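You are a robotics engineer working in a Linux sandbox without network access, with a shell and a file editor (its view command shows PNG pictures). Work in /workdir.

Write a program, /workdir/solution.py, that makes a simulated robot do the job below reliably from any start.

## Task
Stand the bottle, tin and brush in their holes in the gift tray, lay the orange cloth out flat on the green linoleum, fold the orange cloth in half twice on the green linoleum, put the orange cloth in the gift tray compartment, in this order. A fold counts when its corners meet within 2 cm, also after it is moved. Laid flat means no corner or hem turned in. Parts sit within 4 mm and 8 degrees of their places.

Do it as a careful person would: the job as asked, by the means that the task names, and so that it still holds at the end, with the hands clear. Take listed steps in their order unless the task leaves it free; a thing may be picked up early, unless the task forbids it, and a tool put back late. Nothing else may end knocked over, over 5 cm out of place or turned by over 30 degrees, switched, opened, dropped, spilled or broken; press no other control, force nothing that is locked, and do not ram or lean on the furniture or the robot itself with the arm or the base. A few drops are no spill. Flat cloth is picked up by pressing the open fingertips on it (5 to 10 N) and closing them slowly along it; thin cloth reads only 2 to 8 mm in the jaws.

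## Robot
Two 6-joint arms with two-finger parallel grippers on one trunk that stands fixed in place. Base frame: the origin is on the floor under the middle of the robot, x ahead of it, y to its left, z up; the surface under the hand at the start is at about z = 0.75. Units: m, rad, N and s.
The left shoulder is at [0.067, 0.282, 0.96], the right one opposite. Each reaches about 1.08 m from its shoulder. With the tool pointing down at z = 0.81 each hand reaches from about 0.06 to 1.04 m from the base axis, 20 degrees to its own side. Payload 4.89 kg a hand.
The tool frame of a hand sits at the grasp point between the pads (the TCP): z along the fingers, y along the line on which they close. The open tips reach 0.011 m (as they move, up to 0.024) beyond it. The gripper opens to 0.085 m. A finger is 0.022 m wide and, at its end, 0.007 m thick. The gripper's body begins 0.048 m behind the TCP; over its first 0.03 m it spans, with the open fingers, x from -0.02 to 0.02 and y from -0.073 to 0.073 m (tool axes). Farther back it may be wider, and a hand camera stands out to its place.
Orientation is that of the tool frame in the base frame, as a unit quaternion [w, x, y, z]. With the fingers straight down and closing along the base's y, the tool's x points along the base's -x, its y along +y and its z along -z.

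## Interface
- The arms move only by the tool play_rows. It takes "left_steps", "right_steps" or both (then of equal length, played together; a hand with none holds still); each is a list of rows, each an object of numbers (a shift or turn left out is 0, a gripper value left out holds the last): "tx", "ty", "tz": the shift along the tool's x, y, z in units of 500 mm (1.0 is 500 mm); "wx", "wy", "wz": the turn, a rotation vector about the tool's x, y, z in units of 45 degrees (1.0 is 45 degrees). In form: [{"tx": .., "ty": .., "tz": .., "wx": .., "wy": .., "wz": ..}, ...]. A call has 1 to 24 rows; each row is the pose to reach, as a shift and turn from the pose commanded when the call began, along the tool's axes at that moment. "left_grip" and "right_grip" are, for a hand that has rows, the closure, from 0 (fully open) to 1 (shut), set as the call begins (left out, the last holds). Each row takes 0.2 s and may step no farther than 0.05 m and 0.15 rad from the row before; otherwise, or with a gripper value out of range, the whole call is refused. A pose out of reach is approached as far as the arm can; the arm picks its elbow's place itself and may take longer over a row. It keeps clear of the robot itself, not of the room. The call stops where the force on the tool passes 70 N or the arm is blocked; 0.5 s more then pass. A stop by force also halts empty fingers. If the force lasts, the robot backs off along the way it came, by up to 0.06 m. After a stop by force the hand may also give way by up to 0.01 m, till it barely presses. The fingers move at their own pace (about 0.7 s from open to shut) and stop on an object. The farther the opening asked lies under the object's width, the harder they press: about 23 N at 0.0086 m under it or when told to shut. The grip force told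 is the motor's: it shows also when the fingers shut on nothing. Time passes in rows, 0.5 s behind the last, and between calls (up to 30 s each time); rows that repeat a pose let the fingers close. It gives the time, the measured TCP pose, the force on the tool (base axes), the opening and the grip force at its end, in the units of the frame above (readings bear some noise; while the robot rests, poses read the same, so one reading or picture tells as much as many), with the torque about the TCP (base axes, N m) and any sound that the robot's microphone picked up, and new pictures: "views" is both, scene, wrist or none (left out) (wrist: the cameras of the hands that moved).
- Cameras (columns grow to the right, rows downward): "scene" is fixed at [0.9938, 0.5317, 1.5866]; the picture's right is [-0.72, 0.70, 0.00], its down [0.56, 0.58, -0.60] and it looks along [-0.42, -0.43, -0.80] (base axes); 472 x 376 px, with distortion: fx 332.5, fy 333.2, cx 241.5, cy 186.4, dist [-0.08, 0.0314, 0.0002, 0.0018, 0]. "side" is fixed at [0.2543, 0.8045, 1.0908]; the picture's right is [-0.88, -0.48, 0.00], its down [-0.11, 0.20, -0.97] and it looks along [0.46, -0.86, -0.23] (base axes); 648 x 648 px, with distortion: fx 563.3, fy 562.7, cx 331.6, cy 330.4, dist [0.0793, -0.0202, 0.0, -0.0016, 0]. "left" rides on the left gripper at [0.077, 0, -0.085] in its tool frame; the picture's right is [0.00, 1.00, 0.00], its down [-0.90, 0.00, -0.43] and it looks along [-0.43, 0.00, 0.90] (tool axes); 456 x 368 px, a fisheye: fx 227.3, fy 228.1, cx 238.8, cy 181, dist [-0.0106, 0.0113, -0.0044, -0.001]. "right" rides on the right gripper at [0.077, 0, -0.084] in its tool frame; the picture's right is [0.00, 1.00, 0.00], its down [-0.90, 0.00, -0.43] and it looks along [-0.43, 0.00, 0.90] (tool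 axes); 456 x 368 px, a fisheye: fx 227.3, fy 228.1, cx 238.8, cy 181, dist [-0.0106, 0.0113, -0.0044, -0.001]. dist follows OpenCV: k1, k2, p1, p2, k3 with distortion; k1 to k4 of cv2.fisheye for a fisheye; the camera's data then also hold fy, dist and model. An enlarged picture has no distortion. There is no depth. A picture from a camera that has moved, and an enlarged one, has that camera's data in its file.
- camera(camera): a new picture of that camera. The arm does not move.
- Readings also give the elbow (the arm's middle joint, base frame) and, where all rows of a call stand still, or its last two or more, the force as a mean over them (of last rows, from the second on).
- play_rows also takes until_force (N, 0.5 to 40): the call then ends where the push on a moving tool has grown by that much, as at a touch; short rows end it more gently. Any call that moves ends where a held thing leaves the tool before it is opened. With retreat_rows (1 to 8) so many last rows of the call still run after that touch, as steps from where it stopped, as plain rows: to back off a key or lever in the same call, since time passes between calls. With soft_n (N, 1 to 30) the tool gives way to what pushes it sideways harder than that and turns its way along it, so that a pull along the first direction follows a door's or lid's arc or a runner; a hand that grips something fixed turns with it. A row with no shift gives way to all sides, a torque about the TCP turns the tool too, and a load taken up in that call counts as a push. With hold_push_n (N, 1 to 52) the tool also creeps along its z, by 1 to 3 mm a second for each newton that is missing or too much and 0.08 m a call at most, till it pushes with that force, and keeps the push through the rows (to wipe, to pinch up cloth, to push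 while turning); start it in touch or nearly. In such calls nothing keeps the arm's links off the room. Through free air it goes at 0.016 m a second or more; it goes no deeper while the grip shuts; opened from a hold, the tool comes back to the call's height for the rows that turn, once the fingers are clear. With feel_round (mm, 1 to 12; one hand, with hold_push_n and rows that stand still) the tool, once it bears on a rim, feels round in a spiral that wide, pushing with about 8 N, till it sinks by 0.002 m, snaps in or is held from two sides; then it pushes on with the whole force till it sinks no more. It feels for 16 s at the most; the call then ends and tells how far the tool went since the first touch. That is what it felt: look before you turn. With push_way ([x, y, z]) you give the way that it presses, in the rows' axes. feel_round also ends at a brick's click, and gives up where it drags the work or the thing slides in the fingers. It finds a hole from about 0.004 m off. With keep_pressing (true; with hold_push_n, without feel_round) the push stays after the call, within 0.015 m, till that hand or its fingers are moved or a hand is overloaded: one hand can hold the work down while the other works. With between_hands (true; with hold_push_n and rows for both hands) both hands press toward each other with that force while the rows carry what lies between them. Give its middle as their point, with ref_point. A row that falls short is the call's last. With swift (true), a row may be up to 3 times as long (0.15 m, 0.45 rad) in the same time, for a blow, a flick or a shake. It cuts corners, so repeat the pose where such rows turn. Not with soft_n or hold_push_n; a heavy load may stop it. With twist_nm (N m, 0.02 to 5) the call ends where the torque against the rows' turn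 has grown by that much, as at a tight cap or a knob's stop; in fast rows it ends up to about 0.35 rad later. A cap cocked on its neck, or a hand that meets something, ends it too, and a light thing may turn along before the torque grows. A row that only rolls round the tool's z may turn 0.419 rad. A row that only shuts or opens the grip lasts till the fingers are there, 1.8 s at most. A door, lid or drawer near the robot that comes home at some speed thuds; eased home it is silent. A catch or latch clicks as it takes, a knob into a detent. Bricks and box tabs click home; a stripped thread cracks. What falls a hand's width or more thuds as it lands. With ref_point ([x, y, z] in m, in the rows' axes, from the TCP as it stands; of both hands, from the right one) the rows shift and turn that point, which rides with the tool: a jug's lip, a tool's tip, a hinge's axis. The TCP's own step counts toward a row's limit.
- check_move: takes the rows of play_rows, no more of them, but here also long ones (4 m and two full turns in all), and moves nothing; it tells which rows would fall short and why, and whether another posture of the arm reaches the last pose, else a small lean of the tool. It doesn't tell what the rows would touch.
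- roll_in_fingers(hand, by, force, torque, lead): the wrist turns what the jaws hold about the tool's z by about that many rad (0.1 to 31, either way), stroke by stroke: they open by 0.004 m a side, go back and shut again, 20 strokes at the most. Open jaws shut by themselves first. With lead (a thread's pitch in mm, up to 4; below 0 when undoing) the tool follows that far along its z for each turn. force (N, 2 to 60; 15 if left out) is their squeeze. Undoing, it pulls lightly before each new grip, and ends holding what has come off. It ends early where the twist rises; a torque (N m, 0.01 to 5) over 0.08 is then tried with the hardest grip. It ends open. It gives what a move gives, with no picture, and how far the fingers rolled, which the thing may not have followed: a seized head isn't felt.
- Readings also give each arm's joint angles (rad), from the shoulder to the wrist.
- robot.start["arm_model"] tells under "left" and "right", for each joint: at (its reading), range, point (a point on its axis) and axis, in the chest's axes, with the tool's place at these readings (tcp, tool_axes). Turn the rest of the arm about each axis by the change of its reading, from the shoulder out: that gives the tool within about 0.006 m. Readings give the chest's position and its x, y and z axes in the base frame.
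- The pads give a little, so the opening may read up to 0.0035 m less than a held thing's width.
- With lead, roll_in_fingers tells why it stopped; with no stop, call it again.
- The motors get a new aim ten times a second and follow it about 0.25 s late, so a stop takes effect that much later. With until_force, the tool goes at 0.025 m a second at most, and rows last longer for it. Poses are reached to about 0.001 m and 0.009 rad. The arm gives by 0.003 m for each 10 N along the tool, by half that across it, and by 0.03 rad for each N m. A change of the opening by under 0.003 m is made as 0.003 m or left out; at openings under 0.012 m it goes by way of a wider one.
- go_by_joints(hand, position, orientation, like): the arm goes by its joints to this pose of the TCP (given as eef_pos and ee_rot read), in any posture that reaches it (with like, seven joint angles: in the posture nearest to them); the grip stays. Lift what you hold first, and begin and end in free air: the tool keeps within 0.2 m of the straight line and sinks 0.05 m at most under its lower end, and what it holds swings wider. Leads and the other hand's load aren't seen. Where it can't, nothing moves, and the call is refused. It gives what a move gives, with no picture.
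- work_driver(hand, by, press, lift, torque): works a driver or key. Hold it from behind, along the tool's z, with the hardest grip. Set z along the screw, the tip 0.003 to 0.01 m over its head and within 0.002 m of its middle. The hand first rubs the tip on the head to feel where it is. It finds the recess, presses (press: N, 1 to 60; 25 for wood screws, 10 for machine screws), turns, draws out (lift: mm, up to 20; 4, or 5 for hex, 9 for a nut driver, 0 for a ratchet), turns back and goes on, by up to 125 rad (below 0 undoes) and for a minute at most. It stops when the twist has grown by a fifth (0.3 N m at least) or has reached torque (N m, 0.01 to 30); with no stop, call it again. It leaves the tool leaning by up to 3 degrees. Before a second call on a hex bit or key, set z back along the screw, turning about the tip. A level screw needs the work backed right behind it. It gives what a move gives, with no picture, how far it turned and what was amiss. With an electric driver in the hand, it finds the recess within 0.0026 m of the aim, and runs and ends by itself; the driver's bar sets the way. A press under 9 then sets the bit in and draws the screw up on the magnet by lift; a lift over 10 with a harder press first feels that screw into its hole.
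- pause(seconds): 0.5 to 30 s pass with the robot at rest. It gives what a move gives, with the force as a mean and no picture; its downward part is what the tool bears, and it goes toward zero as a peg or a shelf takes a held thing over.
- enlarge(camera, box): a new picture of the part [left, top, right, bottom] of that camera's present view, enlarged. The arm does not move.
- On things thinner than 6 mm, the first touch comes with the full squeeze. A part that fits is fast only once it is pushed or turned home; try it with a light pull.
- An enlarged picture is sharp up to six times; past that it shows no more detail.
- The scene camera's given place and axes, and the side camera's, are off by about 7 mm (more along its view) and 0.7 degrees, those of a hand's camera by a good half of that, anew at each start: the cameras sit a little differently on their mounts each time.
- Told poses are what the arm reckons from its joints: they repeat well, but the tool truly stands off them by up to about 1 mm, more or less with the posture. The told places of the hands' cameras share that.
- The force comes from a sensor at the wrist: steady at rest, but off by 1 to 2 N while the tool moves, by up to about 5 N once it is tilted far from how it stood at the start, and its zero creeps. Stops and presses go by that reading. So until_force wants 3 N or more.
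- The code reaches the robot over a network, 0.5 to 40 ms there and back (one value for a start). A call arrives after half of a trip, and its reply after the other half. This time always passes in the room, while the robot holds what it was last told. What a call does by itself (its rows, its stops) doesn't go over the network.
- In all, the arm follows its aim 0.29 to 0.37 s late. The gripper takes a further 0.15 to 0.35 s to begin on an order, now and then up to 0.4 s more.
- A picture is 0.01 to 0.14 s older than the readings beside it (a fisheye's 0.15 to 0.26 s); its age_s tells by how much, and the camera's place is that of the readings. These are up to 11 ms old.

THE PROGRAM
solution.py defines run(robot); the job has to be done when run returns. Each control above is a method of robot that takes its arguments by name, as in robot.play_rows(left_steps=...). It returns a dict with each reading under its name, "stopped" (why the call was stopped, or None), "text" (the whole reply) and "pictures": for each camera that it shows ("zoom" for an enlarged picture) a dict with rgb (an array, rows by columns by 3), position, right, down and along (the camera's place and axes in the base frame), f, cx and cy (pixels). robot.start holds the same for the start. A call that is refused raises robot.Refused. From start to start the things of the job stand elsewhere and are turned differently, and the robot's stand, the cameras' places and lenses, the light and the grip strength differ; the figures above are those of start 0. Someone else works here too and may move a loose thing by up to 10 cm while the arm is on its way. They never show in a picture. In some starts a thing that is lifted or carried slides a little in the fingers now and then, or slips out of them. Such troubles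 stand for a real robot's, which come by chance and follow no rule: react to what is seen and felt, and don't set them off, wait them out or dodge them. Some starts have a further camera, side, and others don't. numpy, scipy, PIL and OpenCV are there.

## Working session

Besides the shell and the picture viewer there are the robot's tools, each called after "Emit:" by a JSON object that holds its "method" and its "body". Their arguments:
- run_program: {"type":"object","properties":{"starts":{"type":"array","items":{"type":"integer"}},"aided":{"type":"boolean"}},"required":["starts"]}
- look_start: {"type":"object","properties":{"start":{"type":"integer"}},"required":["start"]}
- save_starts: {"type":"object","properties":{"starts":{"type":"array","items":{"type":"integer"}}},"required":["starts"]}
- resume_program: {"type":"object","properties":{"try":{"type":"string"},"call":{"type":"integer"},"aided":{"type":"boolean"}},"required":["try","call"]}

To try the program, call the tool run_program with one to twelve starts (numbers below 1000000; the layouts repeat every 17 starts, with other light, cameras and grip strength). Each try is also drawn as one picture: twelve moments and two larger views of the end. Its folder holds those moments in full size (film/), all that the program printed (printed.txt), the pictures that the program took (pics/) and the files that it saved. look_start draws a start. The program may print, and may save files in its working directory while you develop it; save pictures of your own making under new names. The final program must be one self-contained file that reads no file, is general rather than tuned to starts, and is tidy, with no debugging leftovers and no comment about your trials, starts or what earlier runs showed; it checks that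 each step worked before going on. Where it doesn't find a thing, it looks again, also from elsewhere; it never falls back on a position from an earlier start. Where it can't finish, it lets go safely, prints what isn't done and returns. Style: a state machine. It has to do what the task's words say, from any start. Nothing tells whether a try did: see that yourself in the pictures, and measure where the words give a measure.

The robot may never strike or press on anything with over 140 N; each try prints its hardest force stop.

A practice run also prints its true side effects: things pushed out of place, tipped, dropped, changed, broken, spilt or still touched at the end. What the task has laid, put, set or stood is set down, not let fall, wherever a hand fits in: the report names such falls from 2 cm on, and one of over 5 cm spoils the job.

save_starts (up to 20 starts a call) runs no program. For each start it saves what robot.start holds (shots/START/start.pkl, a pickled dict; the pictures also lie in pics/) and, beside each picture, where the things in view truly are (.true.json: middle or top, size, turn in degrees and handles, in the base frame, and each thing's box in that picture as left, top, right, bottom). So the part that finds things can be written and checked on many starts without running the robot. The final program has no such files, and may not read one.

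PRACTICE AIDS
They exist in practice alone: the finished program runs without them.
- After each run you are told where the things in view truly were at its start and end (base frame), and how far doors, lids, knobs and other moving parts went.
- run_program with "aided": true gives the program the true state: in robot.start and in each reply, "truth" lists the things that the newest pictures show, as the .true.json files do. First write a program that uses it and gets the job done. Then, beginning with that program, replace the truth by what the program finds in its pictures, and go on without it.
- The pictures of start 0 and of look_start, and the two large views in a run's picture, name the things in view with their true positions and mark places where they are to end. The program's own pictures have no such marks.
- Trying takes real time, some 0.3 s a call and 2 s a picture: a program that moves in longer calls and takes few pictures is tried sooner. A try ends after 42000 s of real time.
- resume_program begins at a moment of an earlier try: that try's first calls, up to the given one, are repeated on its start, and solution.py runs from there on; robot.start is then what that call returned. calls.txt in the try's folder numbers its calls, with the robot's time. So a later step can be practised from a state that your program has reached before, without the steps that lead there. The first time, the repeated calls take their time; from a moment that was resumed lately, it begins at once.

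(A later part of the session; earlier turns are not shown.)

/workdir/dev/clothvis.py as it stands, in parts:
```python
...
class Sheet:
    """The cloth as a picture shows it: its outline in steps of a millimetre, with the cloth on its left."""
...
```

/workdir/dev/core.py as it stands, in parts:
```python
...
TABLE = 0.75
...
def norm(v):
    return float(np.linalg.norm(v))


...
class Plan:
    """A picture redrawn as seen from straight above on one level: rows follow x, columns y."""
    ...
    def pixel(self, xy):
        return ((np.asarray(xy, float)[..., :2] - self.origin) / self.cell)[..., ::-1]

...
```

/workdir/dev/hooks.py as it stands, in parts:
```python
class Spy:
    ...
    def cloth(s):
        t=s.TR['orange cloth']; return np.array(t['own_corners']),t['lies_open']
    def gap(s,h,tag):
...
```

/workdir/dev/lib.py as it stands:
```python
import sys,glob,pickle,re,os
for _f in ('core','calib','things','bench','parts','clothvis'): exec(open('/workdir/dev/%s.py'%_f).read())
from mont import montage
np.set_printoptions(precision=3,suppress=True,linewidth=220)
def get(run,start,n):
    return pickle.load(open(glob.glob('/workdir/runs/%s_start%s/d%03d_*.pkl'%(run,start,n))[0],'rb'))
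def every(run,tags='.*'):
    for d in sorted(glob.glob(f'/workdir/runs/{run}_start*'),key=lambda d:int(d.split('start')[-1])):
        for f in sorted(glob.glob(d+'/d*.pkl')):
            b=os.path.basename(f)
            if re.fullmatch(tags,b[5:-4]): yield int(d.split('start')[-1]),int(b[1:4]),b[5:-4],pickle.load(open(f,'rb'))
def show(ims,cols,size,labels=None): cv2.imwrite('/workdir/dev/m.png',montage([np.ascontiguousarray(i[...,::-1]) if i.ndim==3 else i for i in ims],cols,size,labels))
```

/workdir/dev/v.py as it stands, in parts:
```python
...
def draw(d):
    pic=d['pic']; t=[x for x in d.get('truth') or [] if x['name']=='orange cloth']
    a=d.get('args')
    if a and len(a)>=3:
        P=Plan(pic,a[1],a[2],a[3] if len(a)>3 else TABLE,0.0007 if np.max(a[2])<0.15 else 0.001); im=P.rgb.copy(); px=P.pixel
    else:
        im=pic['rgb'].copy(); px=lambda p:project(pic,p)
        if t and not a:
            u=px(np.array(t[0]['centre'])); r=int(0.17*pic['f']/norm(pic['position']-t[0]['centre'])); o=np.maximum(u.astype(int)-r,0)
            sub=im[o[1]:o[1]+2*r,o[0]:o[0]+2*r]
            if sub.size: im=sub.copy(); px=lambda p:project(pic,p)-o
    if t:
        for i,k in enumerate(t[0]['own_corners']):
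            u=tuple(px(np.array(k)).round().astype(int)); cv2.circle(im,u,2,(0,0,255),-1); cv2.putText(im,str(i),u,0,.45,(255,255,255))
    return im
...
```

View /workdir/dev/m.png

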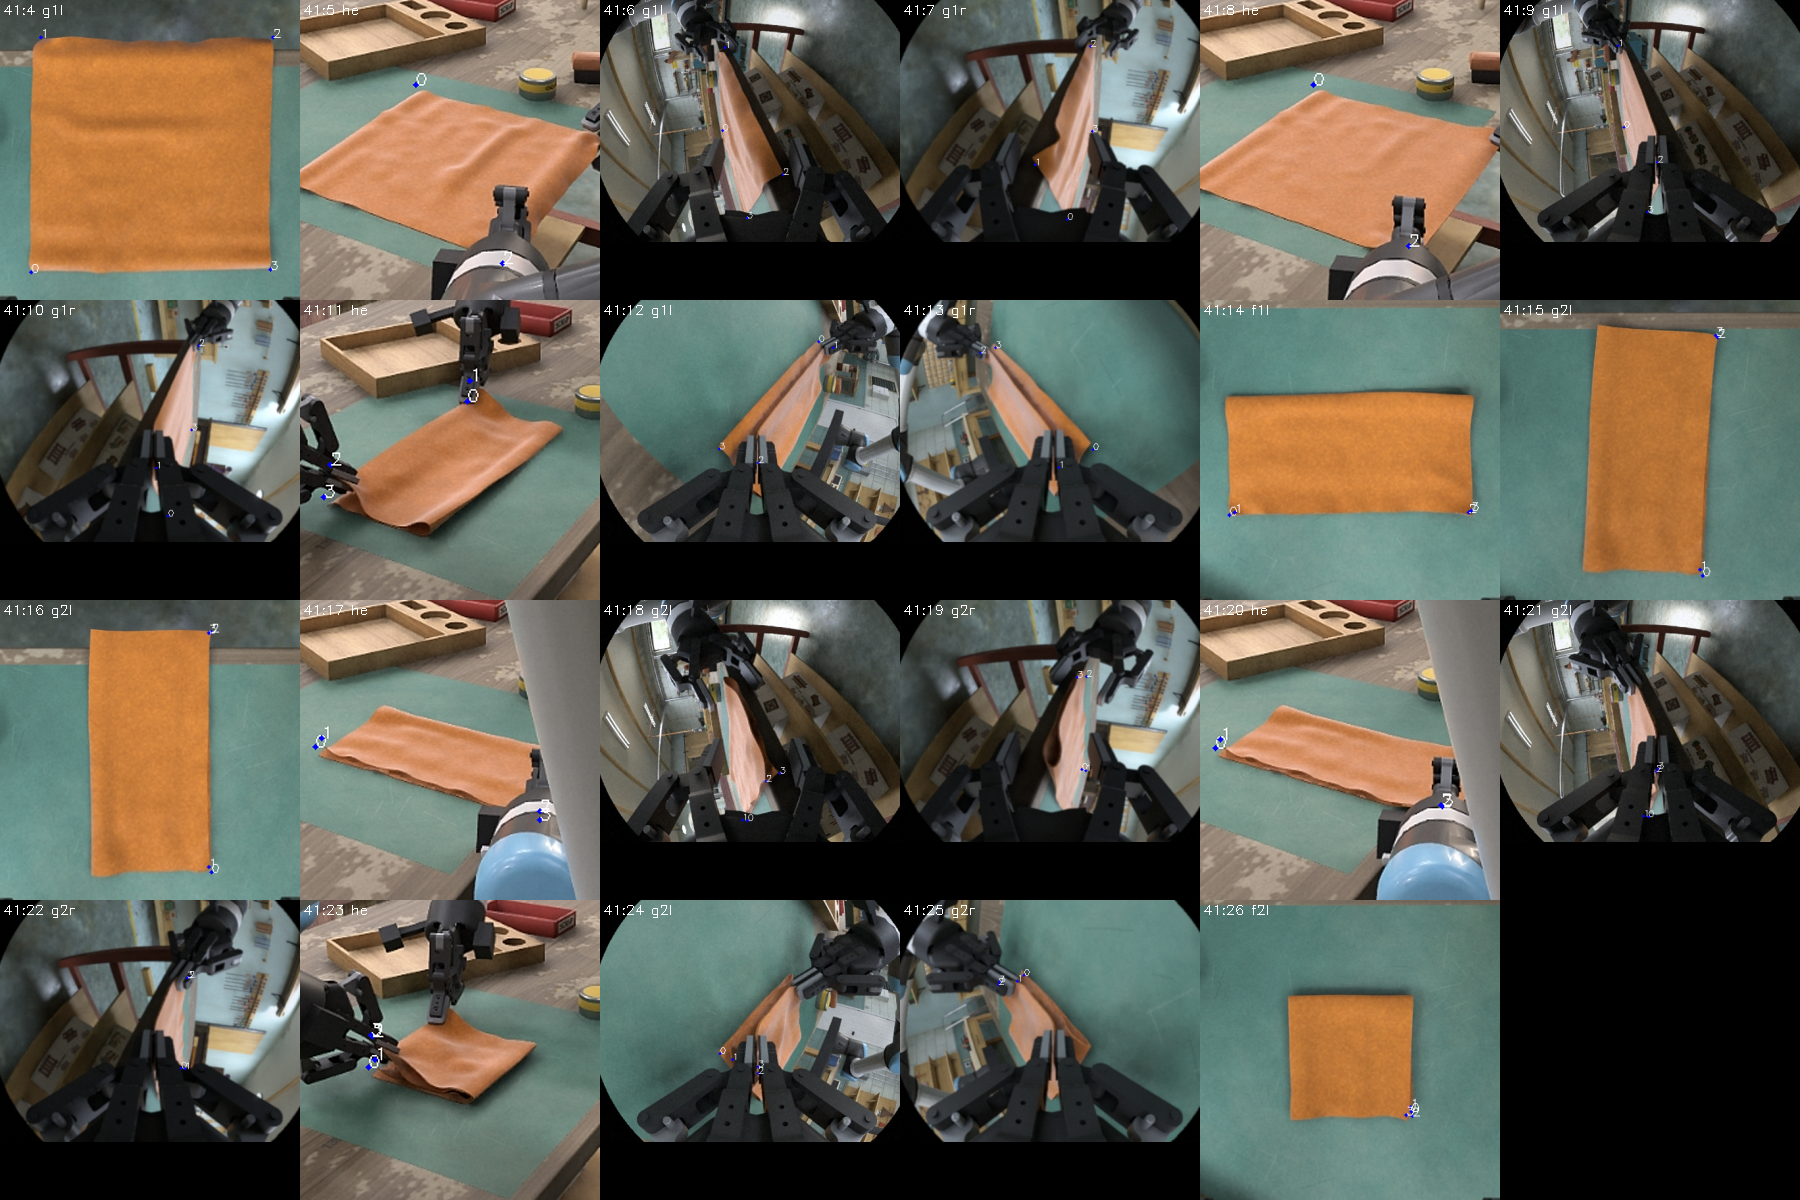

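```bash
cd /workdir
export PYTHONPATH=$PYTHONPATH:/workdir/dev:/workdir; python3 - <<'E'
from v import *
first={}
for s,n,t,d in every('010'):
    if s not in first and 'close' in t and any(x['name']=='orange cloth' for x in d['truth']) and norm(np.array(d['args'][1])-[x for x in d['truth'] if x['name']=='orange cloth'][0]['centre'][:2])<0.1 and d['args'][2]==0.19: first[s]=(n,t,d)
ims=[];lab=[]
for s,(n,t,d) in first.items():
    tr=[x for x in d['truth'] if x['name']=='orange cloth'][0]
    d=dict(d,args=('left',np.array(tr['centre'][:2]),0.14,TABLE+0.002)); ims.append(draw(d)); lab.append('%d:%d'%(s,n))
    sh=Sheet(d['pic'],np.array(tr['centre'][:2]),0.19,d['lino'])
    P=Plan(d['pic'],tr['centre'][:2],0.14,TABLE+0.002,0.0007)
    for c in sh.corners: cv2.putText(ims[-1],'%.1f'%c.flaw,tuple(P.pixel(c.xy-c.inward*0.012).astype(int)),0,.45,(0,0,0))
    print(s,d['lino'].round(2),np.array(tr['centre'][:2])-d['lino'],tr['lies_open'])
show(ims,4,450,lab)
E
```

```text
34 [0.74 0.12] [0.022 0.243] 0.21
35 [0.74 0.02] [0.011 0.271] 0.22
36 [0.79 0.07] [-0.005  0.342] 0.25
37 [0.74 0.12] [0.026 0.247] 0.22
38 [0.74 0.02] [0.017 0.252] 0.21
39 [0.74 0.12] [0.051 0.269] 0.28
40 [0.74 0.12] [-0.008  0.237] 0.22
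41 [0.74 0.12] [-0.028  0.288] 0.29
42 [0.74 0.02] [0.036 0.295] 0.19
43 [0.74 0.02] [0.065 0.273] 0.27
44 [0.74 0.02] [-0.021  0.35 ] 0.28
45 [0.74 0.02] [-0.059  0.292] 0.21
```

View /workdir/dev/m.png

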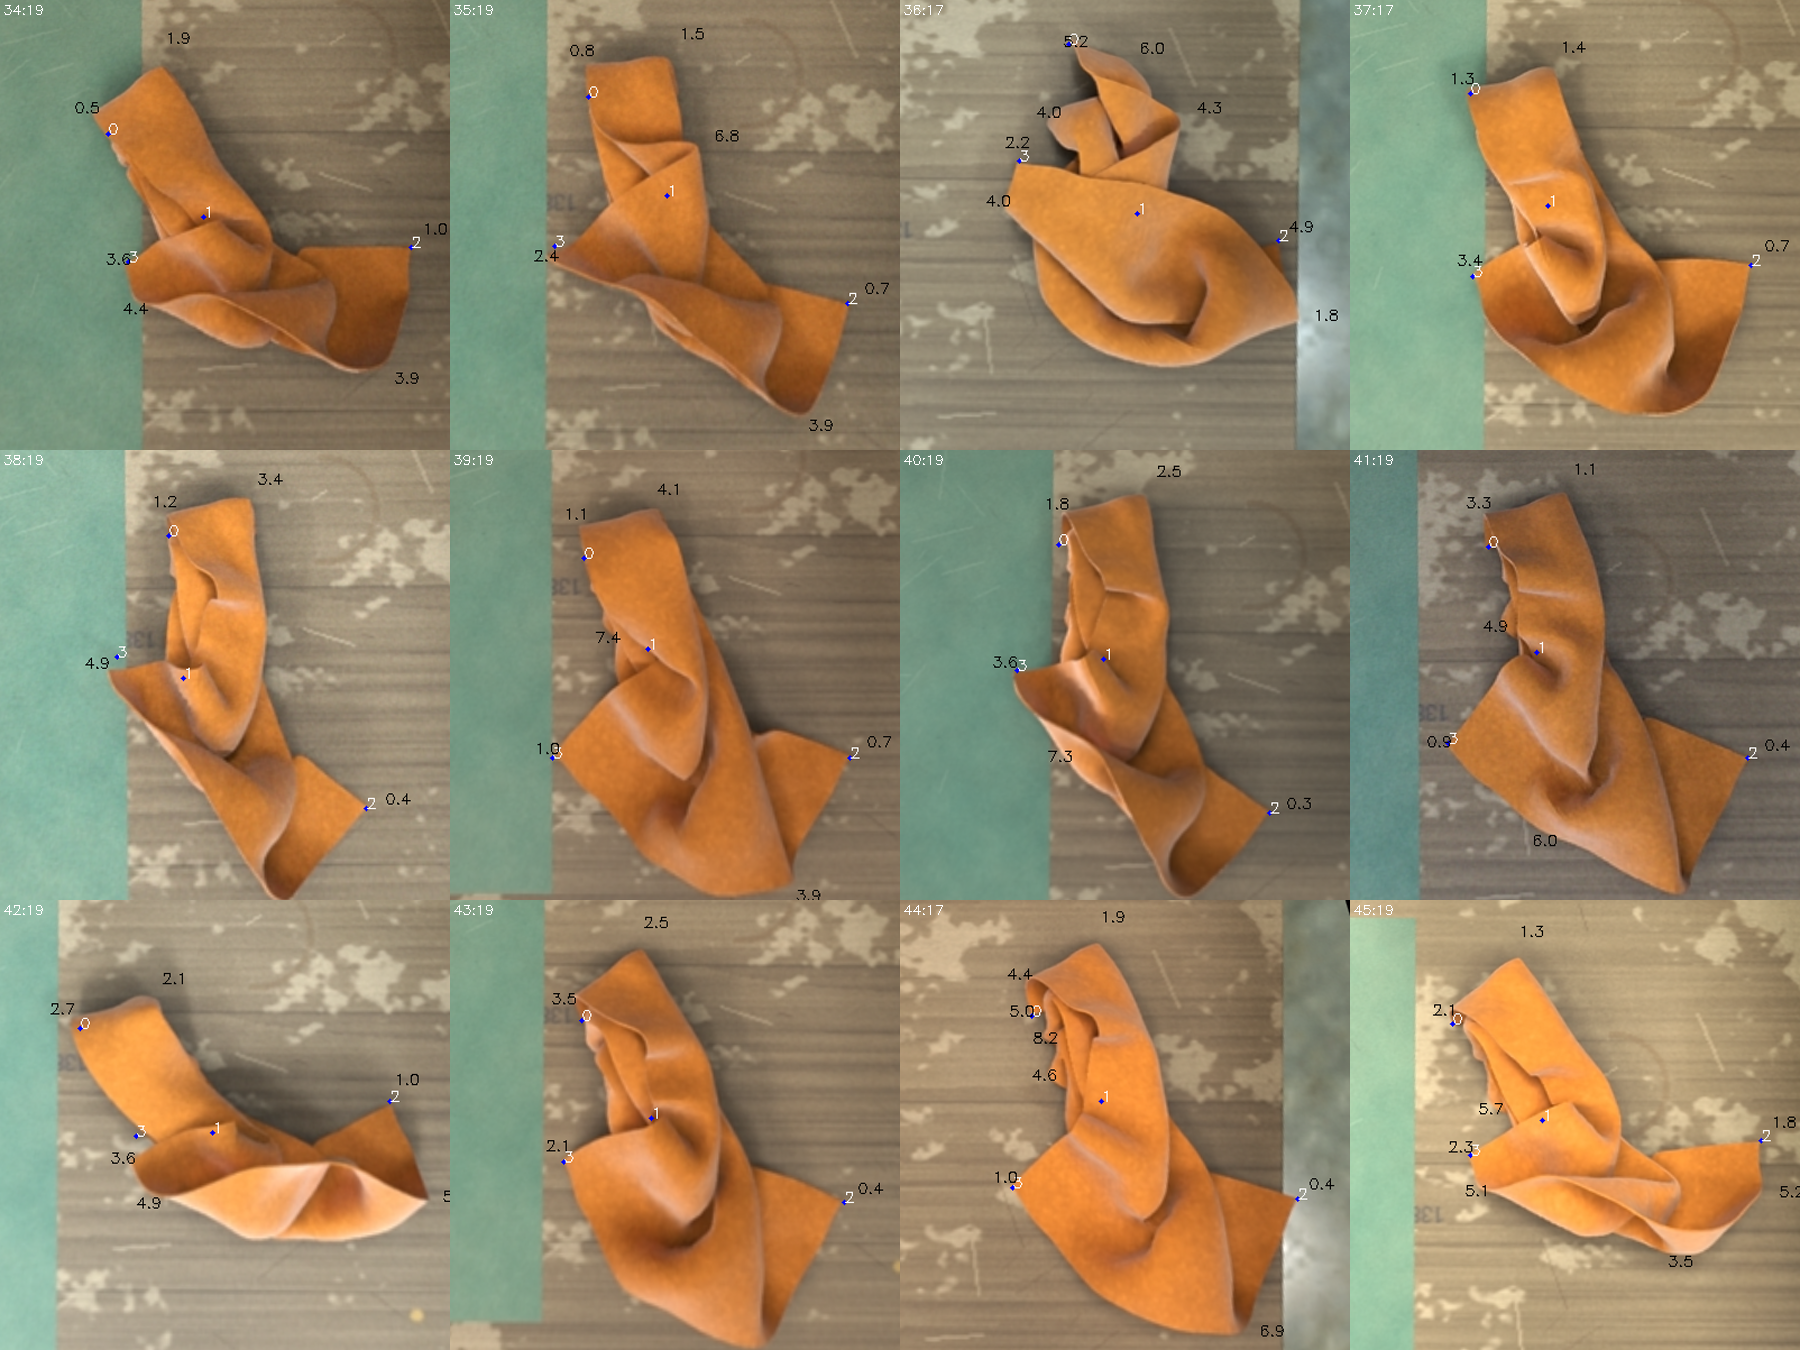

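```bash
cd /workdir; export PYTHONPATH=$PYTHONPATH:/workdir/dev:/workdir; python3 - <<'E'
from v import *
F=[]
for run in ('010','011','012'):
  for s,n,t,d in every(run):
    if 'close' not in t: continue
    tr=[x for x in d['truth'] if x['name']=='orange cloth']
    if tr and tr[0]['lies_open']>0.6: F.append((run,s,n,t,d,tr[0]))
print(len(F),[(f[0][1:],f[1],f[2],f[5]['lies_open']) for f in F])
F=F[:24]
show([draw(dict(d,args=('left',np.array(tr['centre'][:2]),0.17,TABLE+0.002))) for run,s,n,t,d,tr in F],6,330,['%s %d:%d %s %.2f'%(run[1:],s,n,t[:6],tr['lies_open']) for run,s,n,t,d,tr in F])
E
```

```text
43 [('10', 34, 30, 0.97), ('10', 34, 33, 0.96), ('10', 34, 34, 0.96), ('10', 34, 37, 0.97), ('10', 35, 40, 0.94), ('10', 35, 43, 0.94), ('10', 35, 44, 0.94), ('10', 35, 45, 0.94), ('10', 36, 25, 0.94), ('10', 36, 28, 0.93), ('10', 36, 29, 0.93), ('10', 36, 30, 0.93), ('10', 36, 33, 0.91), ('10', 36, 34, 0.91), ('10', 36, 35, 0.91), ('10', 36, 38, 0.96), ('10', 38, 23, 0.73), ('10', 38, 25, 0.98), ('10', 38, 28, 0.96), ('10', 38, 31, 0.99), ('10', 38, 34, 0.98), ('10', 39, 31, 0.62), ('10', 39, 34, 0.61), ('10', 39, 37, 0.82), ('10', 39, 40, 0.98), ('10', 41, 25, 0.91), ('10', 41, 28, 0.97), ('10', 41, 31, 0.95), ('10', 41, 34, 0.94), ('10', 42, 48, 0.9), ('10', 42, 51, 0.95), ('10', 43, 33, 0.64), ('10', 43, 35, 0.97), ('10', 43, 38, 0.97), ('10', 43, 41, 0.98), ('10', 45, 35, 0.97), ('10', 45, 38, 0.98), ('11', 41, 3, 0.97), ('11', 41, 4, 0.98), ('11', 41, 5, 0.98), ('12', 41, 3, 0.97), ('12', 41, 4, 0.97), ('12', 41, 7, 0.99)]
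```

View /workdir/dev/m.png

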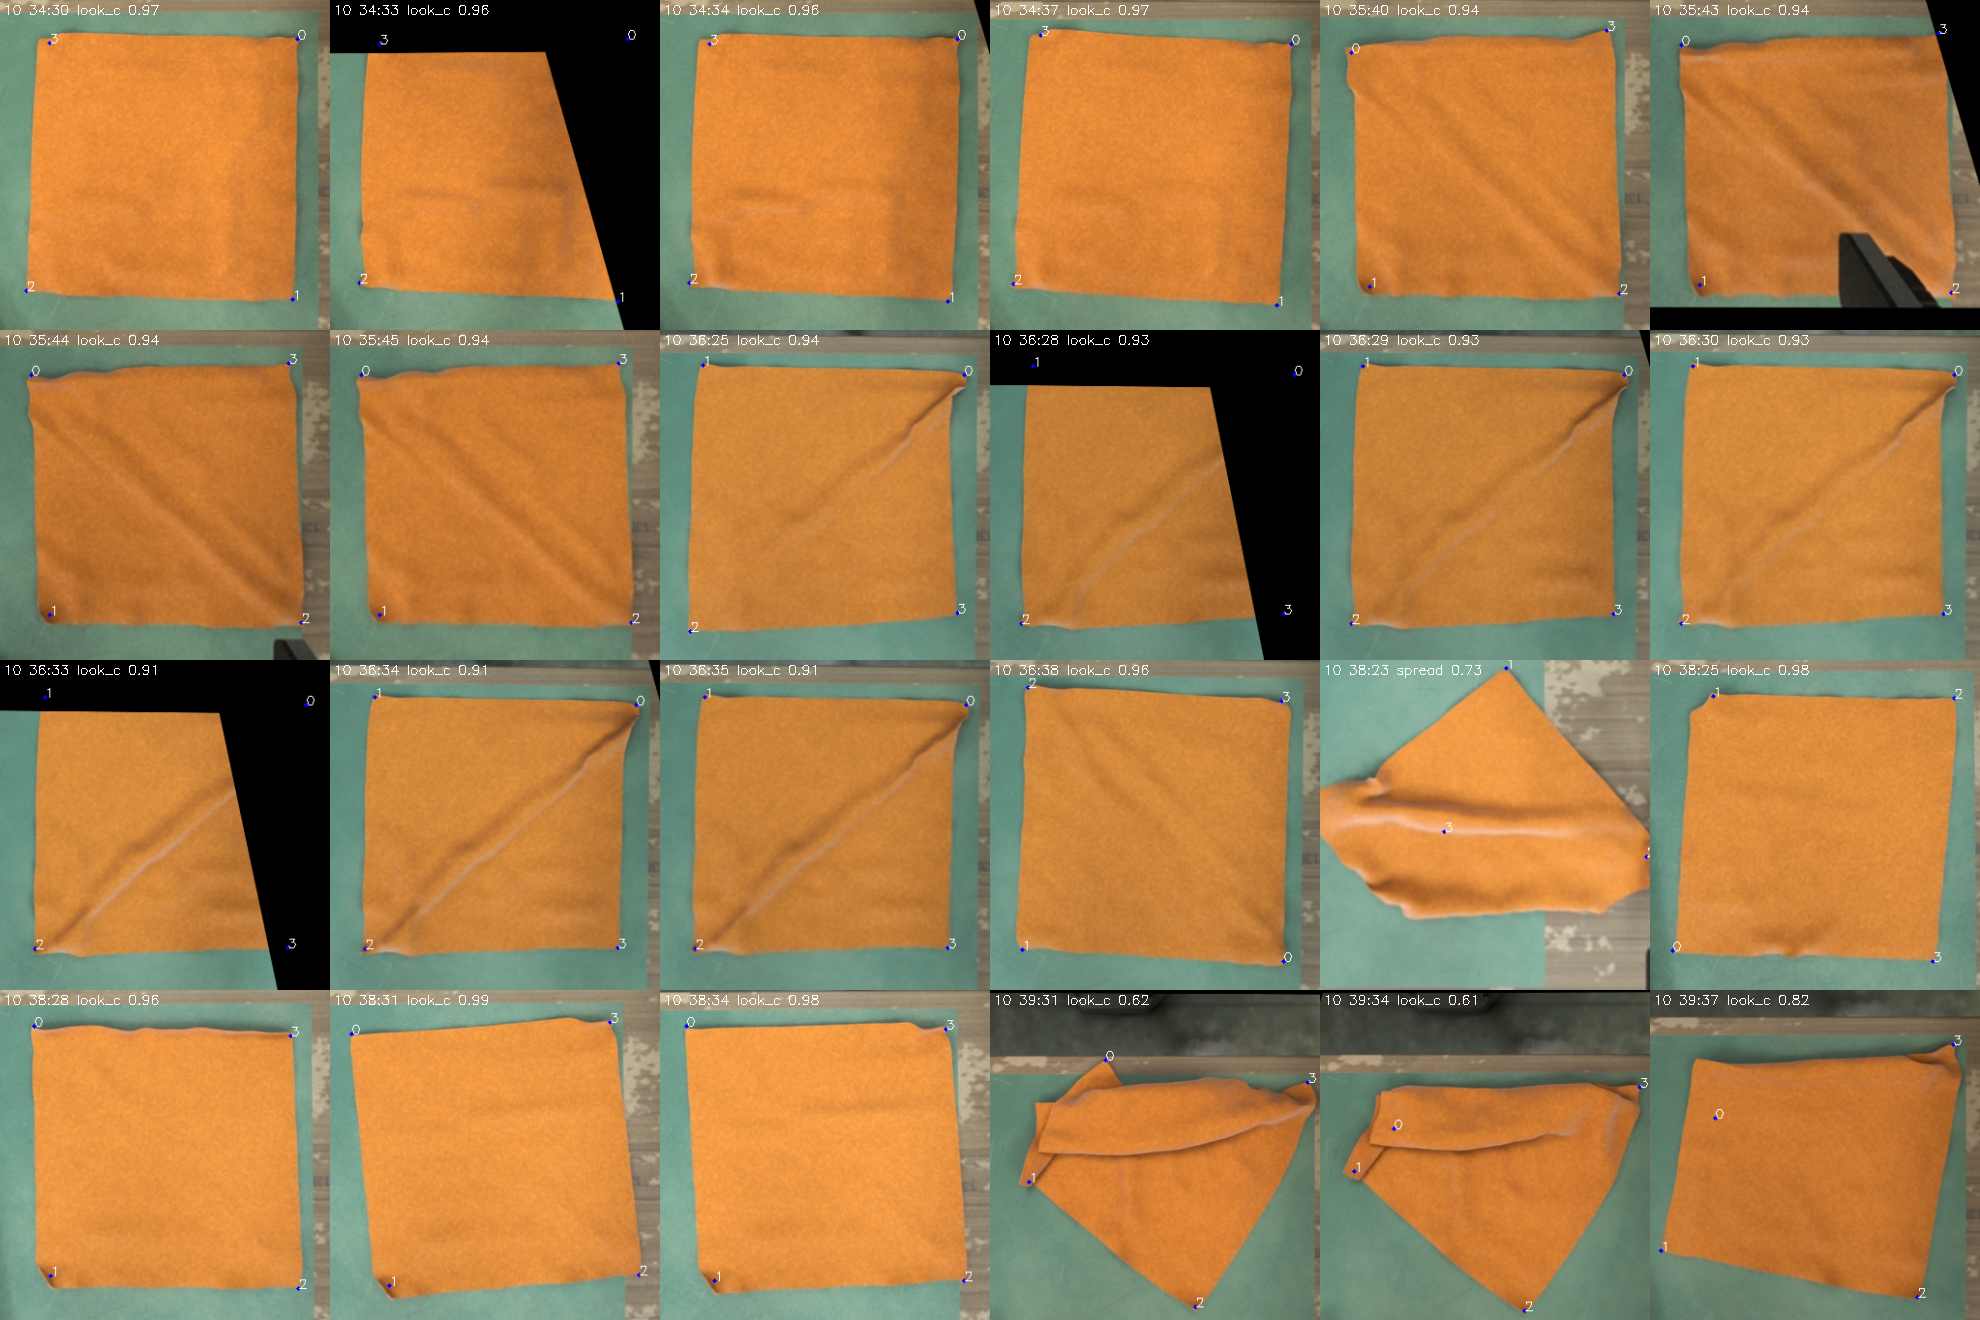

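```bash
cd /workdir; export PYTHONPATH=$PYTHONPATH:/workdir/dev:/workdir; cat runs/011*/printed.txt | cut -c1-200 | head -8; cat runs/012*/printed.txt | cut -c1-200| head; sed -n '/^def run/,$p' runs/012_start41/solution.py | head -30; python3 - <<'E'
from v import *
ims=[];lab=[]
for run,ns in (('011',(3,4,5)),('012',(4,7))):
  for n in ns:
    d=get(run,41,n); tr=[x for x in d['truth'] if x['name']=='orange cloth'][0]
    for k,c in enumerate(tr['own_corners']):
        P=Plan(d['pic'],c[:2],0.04,TABLE+0.002,0.0003); im=P.rgb.copy(); cv2.circle(im,tuple(P.pixel(c).astype(int)),3,(0,0,255),-1); ims.append(im); lab.append('%s:%d c%d z%d'%(run,n,k,(c[2]-.75)*1000))
    print(d['pic']['rgb'].shape,d['pic']['f'],d['pic']['position'])
show(ims,8,230,lab)
E
```

```text
a 0.97 (-119,-129,15) (138,-106,12) (134,154,11) (-119,143,14)
b 0.98 (-125,-130,10) (138,-107,12) (136,155,10) (-128,146,12)
c 0.98 (-126,-130,9) (138,-107,12) (136,155,9) (-128,146,12)
a 0.97 (-119,-129,15) (138,-106,12) (134,154,11) (-119,143,14)
b 0.97 (-129,-127,9) (140,-110,10) (135,157,9) (-131,149,12)
pinch [2.0, 2.0]
c 0.99 (-133,-125,1) (139,-144,1) (146,131,1) (-127,141,1)
pinch [2.5, 2.5]
f1 0.51 (59,-124,4) (58,-130,7) (54,147,3) (60,149,2)
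[[0.623 0.017]
 [0.763 0.017]
 [0.763 0.298]
 [0.623 0.298]]
def run(robot):
    import traceback
    resumed(robot); B=Bench(robot); C=Cloth(B); A=B.arms; S=Spy(robot,B); out=S.out
    B.lino=np.array([0.74,0.12])
    for h in HANDS: B.eyes.tint[h]=lino_tint(B.eyes.wide(h),B.lino,0.19)
    C.hang=lambda:(S.side('hang'),B.eyes.wide('scene'))
    op=C.pinch
    def pinch(g,*a,**kw):
        try: op(g,*a,**kw)
        finally:
            print('pinch',[round(A.opening(h)*1000,1) for h in g])
            for h in g: S.gap(h,S.tag)
    C.pinch=pinch
    def look(tag,xy=C.place,half=0.18,order=None):
        S.tag=tag; sh=C.view('left',xy,half); oc,lo=S.cloth()
        if order is None: order=np.argsort([heading(p[:2]-oc[:,:2].mean(0)) for p in oc])
        oc=oc[order]
        print(tag,lo,' '.join('(%d,%d,%d)'%tuple(np.round((p-(0.7,0.15,0.75))*1000)) for p in oc)); return oc,order,sh
    def box(sh):
        b=cv2.boxPoints(cv2.minAreaRect(sh.line.astype(np.float32)*1000))/1000
        return b[np.argsort([heading(p-b.mean(0)) for p in b])]
    try:
        oc,_,sh=look('a'); c=oc[:,:2].mean(0); D=[unit(c-p[:2]) for p in oc]
        C.smooth(dict(right=(oc[0,:2]-D[0]*0.008,D[0]),left=(oc[3,:2]-D[3]*0.008,D[3])))
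        C.smooth(dict(right=(oc[1,:2]-D[1]*0.012,D[1]),left=(oc[2,:2]-D[2]*0.005,D[2])))
        oc,_,sh=look('b'); u=unit(oc[2,:2]-oc[1,:2]); d=across(u)
        C.bite=0.024; C.drop=0.018
        C.nip(dict(left=(oc[2,:2]-u*0.012-d*0.002,d),right=(oc[1,:2]+u*0.012-d*0.002,d)),C.bite,-np.pi/2); C.drape(norm(oc[2]-oc[1])-0.024)
        oc,order,sh=look('c'); P=oc[:,:2]; L,R=(P[2]+P[3])/2,(P[0]+P[1])/2; u=unit(L-R); d=across(u)
        C.pinch(dict(left=(L-u*0.02,d),right=(R+u*0.02,d)),0.046,-np.pi/2)
(456, 456, 3) 344.2 [0.63  0.158 1.112]
(456, 456, 3) 345.2 [0.629 0.157 1.113]
(456, 456, 3) 346.4 [0.627 0.16  1.112]
(456, 456, 3) 342.3 [0.631 0.157 1.114]
(456, 456, 3) 343.3 [0.632 0.158 1.113]
```

View /workdir/dev/m.png

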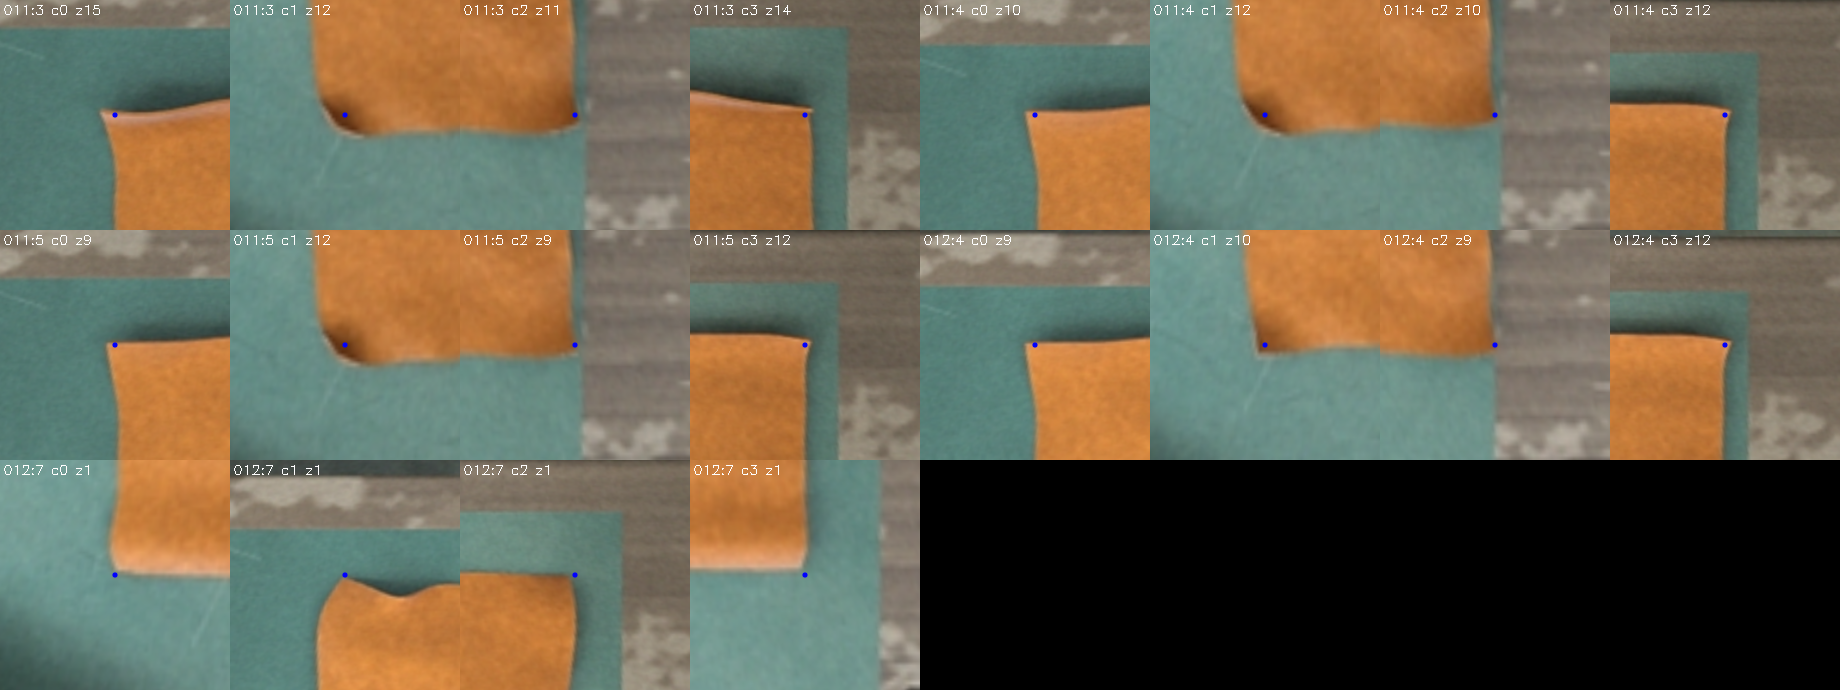

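```bash
cd /workdir; for s in 17 18 19 20 21 22 25 27 30 31; do echo "== $s $(tail -1 runs/009_start$s/printed.txt | cut -c1-260)"; done; grep -v "^  " runs/009_start20/log.txt | cut -c1-130 | head -60; grep -h "feel_round" runs/009_start*/log.txt | cut -c1-330 | head -12
```

```text
== 17 ['bottle', 'tin'] ['a move was stopped: stopped in row 4 (right hand): the held thing left the tool; the commanded pose is now the measured one', 'a move was stopped: stopped in row 15 (right hand): the held thing left the tool; the commanded pose is now the m
== 18 ['bottle'] ['the tray does not show clearly', 'the tin does not show clearly', 'the tin does not show clearly', 'the tray does not show clearly', 'the brush does not show clearly', 'the brush does not show clearly', '[-0.021 -0.118]']
== 19 ['bottle', 'tin', 'brush'] ['[0. 0.]']
== 20 ['bottle', 'tin'] ['the tin has been moved', 'the tray does not show clearly', 'the brush has been moved', 'the brush does not show clearly', '[0. 0.]']
== 21 ['bottle'] ['the tray does not show clearly', 'the tin does not show clearly', 'the tin does not show clearly', 'the brush has been moved', 'the tray does not show clearly', 'the brush does not show clearly', '[ 0.007 -0.039]', "Trouble('the tray has been move
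== 22 ['tin'] ['the tray does not show clearly', 'the tray does not show clearly', 'the tray does not show clearly', 'a move was stopped: stopped in row 5 (right hand): the held thing left the tool; the commanded pose is now the measured one', 'the tin has been move
== 25 ['bottle'] ['the tray does not show clearly', 'the tin does not show clearly', 'the tin does not show clearly', 'a move was stopped: stopped in row 8 (right hand): the held thing left the tool; the commanded pose is now the measured one', 'the brush is not to 
== 27 ['bottle', 'tin'] ['the tray does not show clearly', 'the brush does not show clearly', 'the brush does not show clearly', '[0. 0.]', "Trouble('the tray has been moved')"]
== 30 ['bottle', 'tin', 'brush'] ['[0. 0.]']
== 31 ['bottle', 'tin'] ['the tray does not show clearly', 'the brush does not show clearly', 'the brush has been moved', '[-0.01  -0.028]', "Trouble('the tray has been moved')"]
loc lino 3 0.50 [0.74  0.125]
fit lino 15 0.59 z0.7500 [0.737 0.12 ]
fit lino 15 0.61 z0.7500 [0.738 0.119]
fit lino 15 0.81 z0.7500 [0.739 0.119]
loc chair 15 0.63 [-7.3 -0.6] 0.0
loc scrap 15 0.76 [-2.3 -0.6] 0.0
loc tray 15 0.72 [-3.3 -0.6] 0.0
fit tray 15 0.72 z0.7790 [-1.2 -0.8] 0.0
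fit tray 15 0.30 z0.7791 [-1.9 -0.7] 0.2
fit tray 15 0.64 z0.7791 [-1.4 -3.2] -0.1
fit tray 15 0.30 z0.7789 [-17.9   1.2] -0.0
fit tray 15 0.64 z0.7795 [ 0.5 -3.1] -0.1
fit tray 15 0.21 z0.7783 [-4.9 -1.3] 0.2
loc bottle 15 0.74 [-0.3 -0.6] 34.0
loc tin 15 0.64 [-0.3 -1.6] -78.0
loc brush 15 0.88 [ 0.7 -1.6] 4.0
lino [0.738 0.119] {'left': array([-0.007,  0.004,  0.001, -0.001,  0.002,  0.006]), 'right': array([ 0.001, -0.005,  0.003,  0.00
fit tray 16 0.64 z0.7792 [ 0.1 -2.8] -0.1
shift [-0.03  -0.005]
fit tray 17 0.66 z0.7785 [ 1.  -1.9] -0.1
fit tray 18 0.61 z0.7786 [ 0.5 -2. ] -0.2
loc bottle 19 0.80 [-0.3 -1.6] 34.0
fit bottle 19 1.00 z0.8390 [-0.7 -0.9] 34.0
loc bottle 20 0.84 [-1.7  0.1] 34.0
took bottle ((0, 0.035), 0)
fit tray 21 0.84 z0.7781 [ 1.3 -2. ] -0.2
fit tray 22 0.77 z0.7781 [ 1.7 -2. ] -0.1
loc bottle 23 0.87 [-0.1 -1.1] -18.0
fit bottle 23 1.00 z0.8470 [-0.2 -1.4] -18.0
fit tray 24 0.82 z0.7782 [-0.1 -1.5] -0.2
DONE bottle {'name': 'oil bottle', 'centre': [0.883, -0.252, 0.802], 'size': [0.035, 0.035, 0.089], 'yaw': 18.0, 'tilt': 0, 'foot_
loc tin 25 0.86 [ 0.7 -0.6] -78.0
fit tin 25 1.00 z0.7800 [ 0.6 -0.9] -78.0
loc tin 26 0.02 [-23.4 -94.9] -81.0
TROUBLE the tin has been moved
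fit tray 27 0.48 z0.7782 [-0.8 -2.2] 0.1
loc tray 28 0.66 [-0.1 -1.5] 0.0
fit tray 28 0.76 z0.7790 [-1.  -2.7] -0.1
fit tray 28 0.32 z0.7784 [-1.5 -2.5] 0.0
loc tin 29 0.02 [ 12.6 -85.9] -81.0
loc tin 30 0.82 [ 0.6 -1.9] -81.0
loc tin 31 0.86 [ 0.6 -1.9] -81.0
fit tin 31 1.00 z0.7800 [ 0.4 -2.3] -81.0
loc tin 32 0.85 [-1.6 -2.3] -81.0
took tin ((0, 0.05), 0)
fit tray 33 0.56 z0.7784 [ 1.4 -2.2] -0.2
fit tray 34 0.56 z0.7785 [ 1.4 -2. ] -0.2
loc tin 35 0.78 [-0.4 -1.2] 48.0
fit tin 35 1.00 z0.7960 [ 0.2 -1.1] 48.0
fit tray 36 0.55 z0.7799 [ 1.5 -1.2] -0.3
DONE tin {'name': 'beeswax tin', 'centre': [0.898, -0.192, 0.783], 'size': [0.05, 0.05, 0.03], 'yaw': -48.0, 'tilt': 0, 'foot_top_
loc brush 37 0.82 [ 0.7 -1.6] 4.0
fit brush 37 1.00 z0.7850 [-0.1 -1.4] -0.2
loc brush 38 0.80 [-1.1  1.6] 4.0
took brush ((0, 0.028), 0)
fit tray 39 0.40 z0.7801 [ 1.5 -2.4] 0.0
loc tray 40 0.42 [ 1.5 -1.2] 0.0
fit tray 40 0.42 z0.7799 [ 1.6 -2.3] 0.0
fit tray 40 0.31 z0.7781 [-14.2   3. ] -0.1
fit tray 41 0.40 z0.7801 [ 1.2 -2.3] 0.0
  44.4 {'hold_push_n': 9, 'feel_round': 5, 'push_way': [0.14943813247359922, 0.0, 0.9887710779360425]} [ 0.687 -0.075  0.812] [-4.8  2.2  7. ] 0.0332 27.0 None time: 44.4
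  44.2 {'hold_push_n': 9, 'feel_round': 5, 'push_way': [0.0, 0.0, 1.0]} [ 0.728 -0.17   0.809] [-3.8  0.5  7.3] 0.0331 24.6 None time: 44.2
  80.8 {'hold_push_n': 9, 'feel_round': 5, 'push_way': [0.0, 0.0, 1.0]} [ 0.725 -0.235  0.802] [-0.6 -5.6  9.6] 0.0493 25.4 None time: 80.8
  118.2 {'hold_push_n': 9, 'feel_round': 5, 'push_way': [0.0, 0.0, 1.0]} [ 0.723 -0.306  0.805] [-2.4 -5.1  7.9] 0.0281 26.0 None time: 118.2
  42.9 {'hold_push_n': 9, 'feel_round': 5, 'push_way': [0.0, 0.0, 1.0]} [ 0.799 -0.235  0.815] [0.5 4.9 6.8] 0.0333 38.9 None time: 42.9
  59.6 {'hold_push_n': 9, 'feel_round': 5, 'push_way': [0.0, 0.0, 1.0]} [ 0.936 -0.362  0.81 ] [-5.2  1.2  6.7] 0.0336 37.6 None time: 59.6
  74.1 {'hold_push_n': 9, 'feel_round': 5, 'push_way': [0.0, 0.0, 1.0]} [ 0.698 -0.236  0.81 ] [-0.8  3.8  6.9] 0.0488 40.7 None time: 74.1
```

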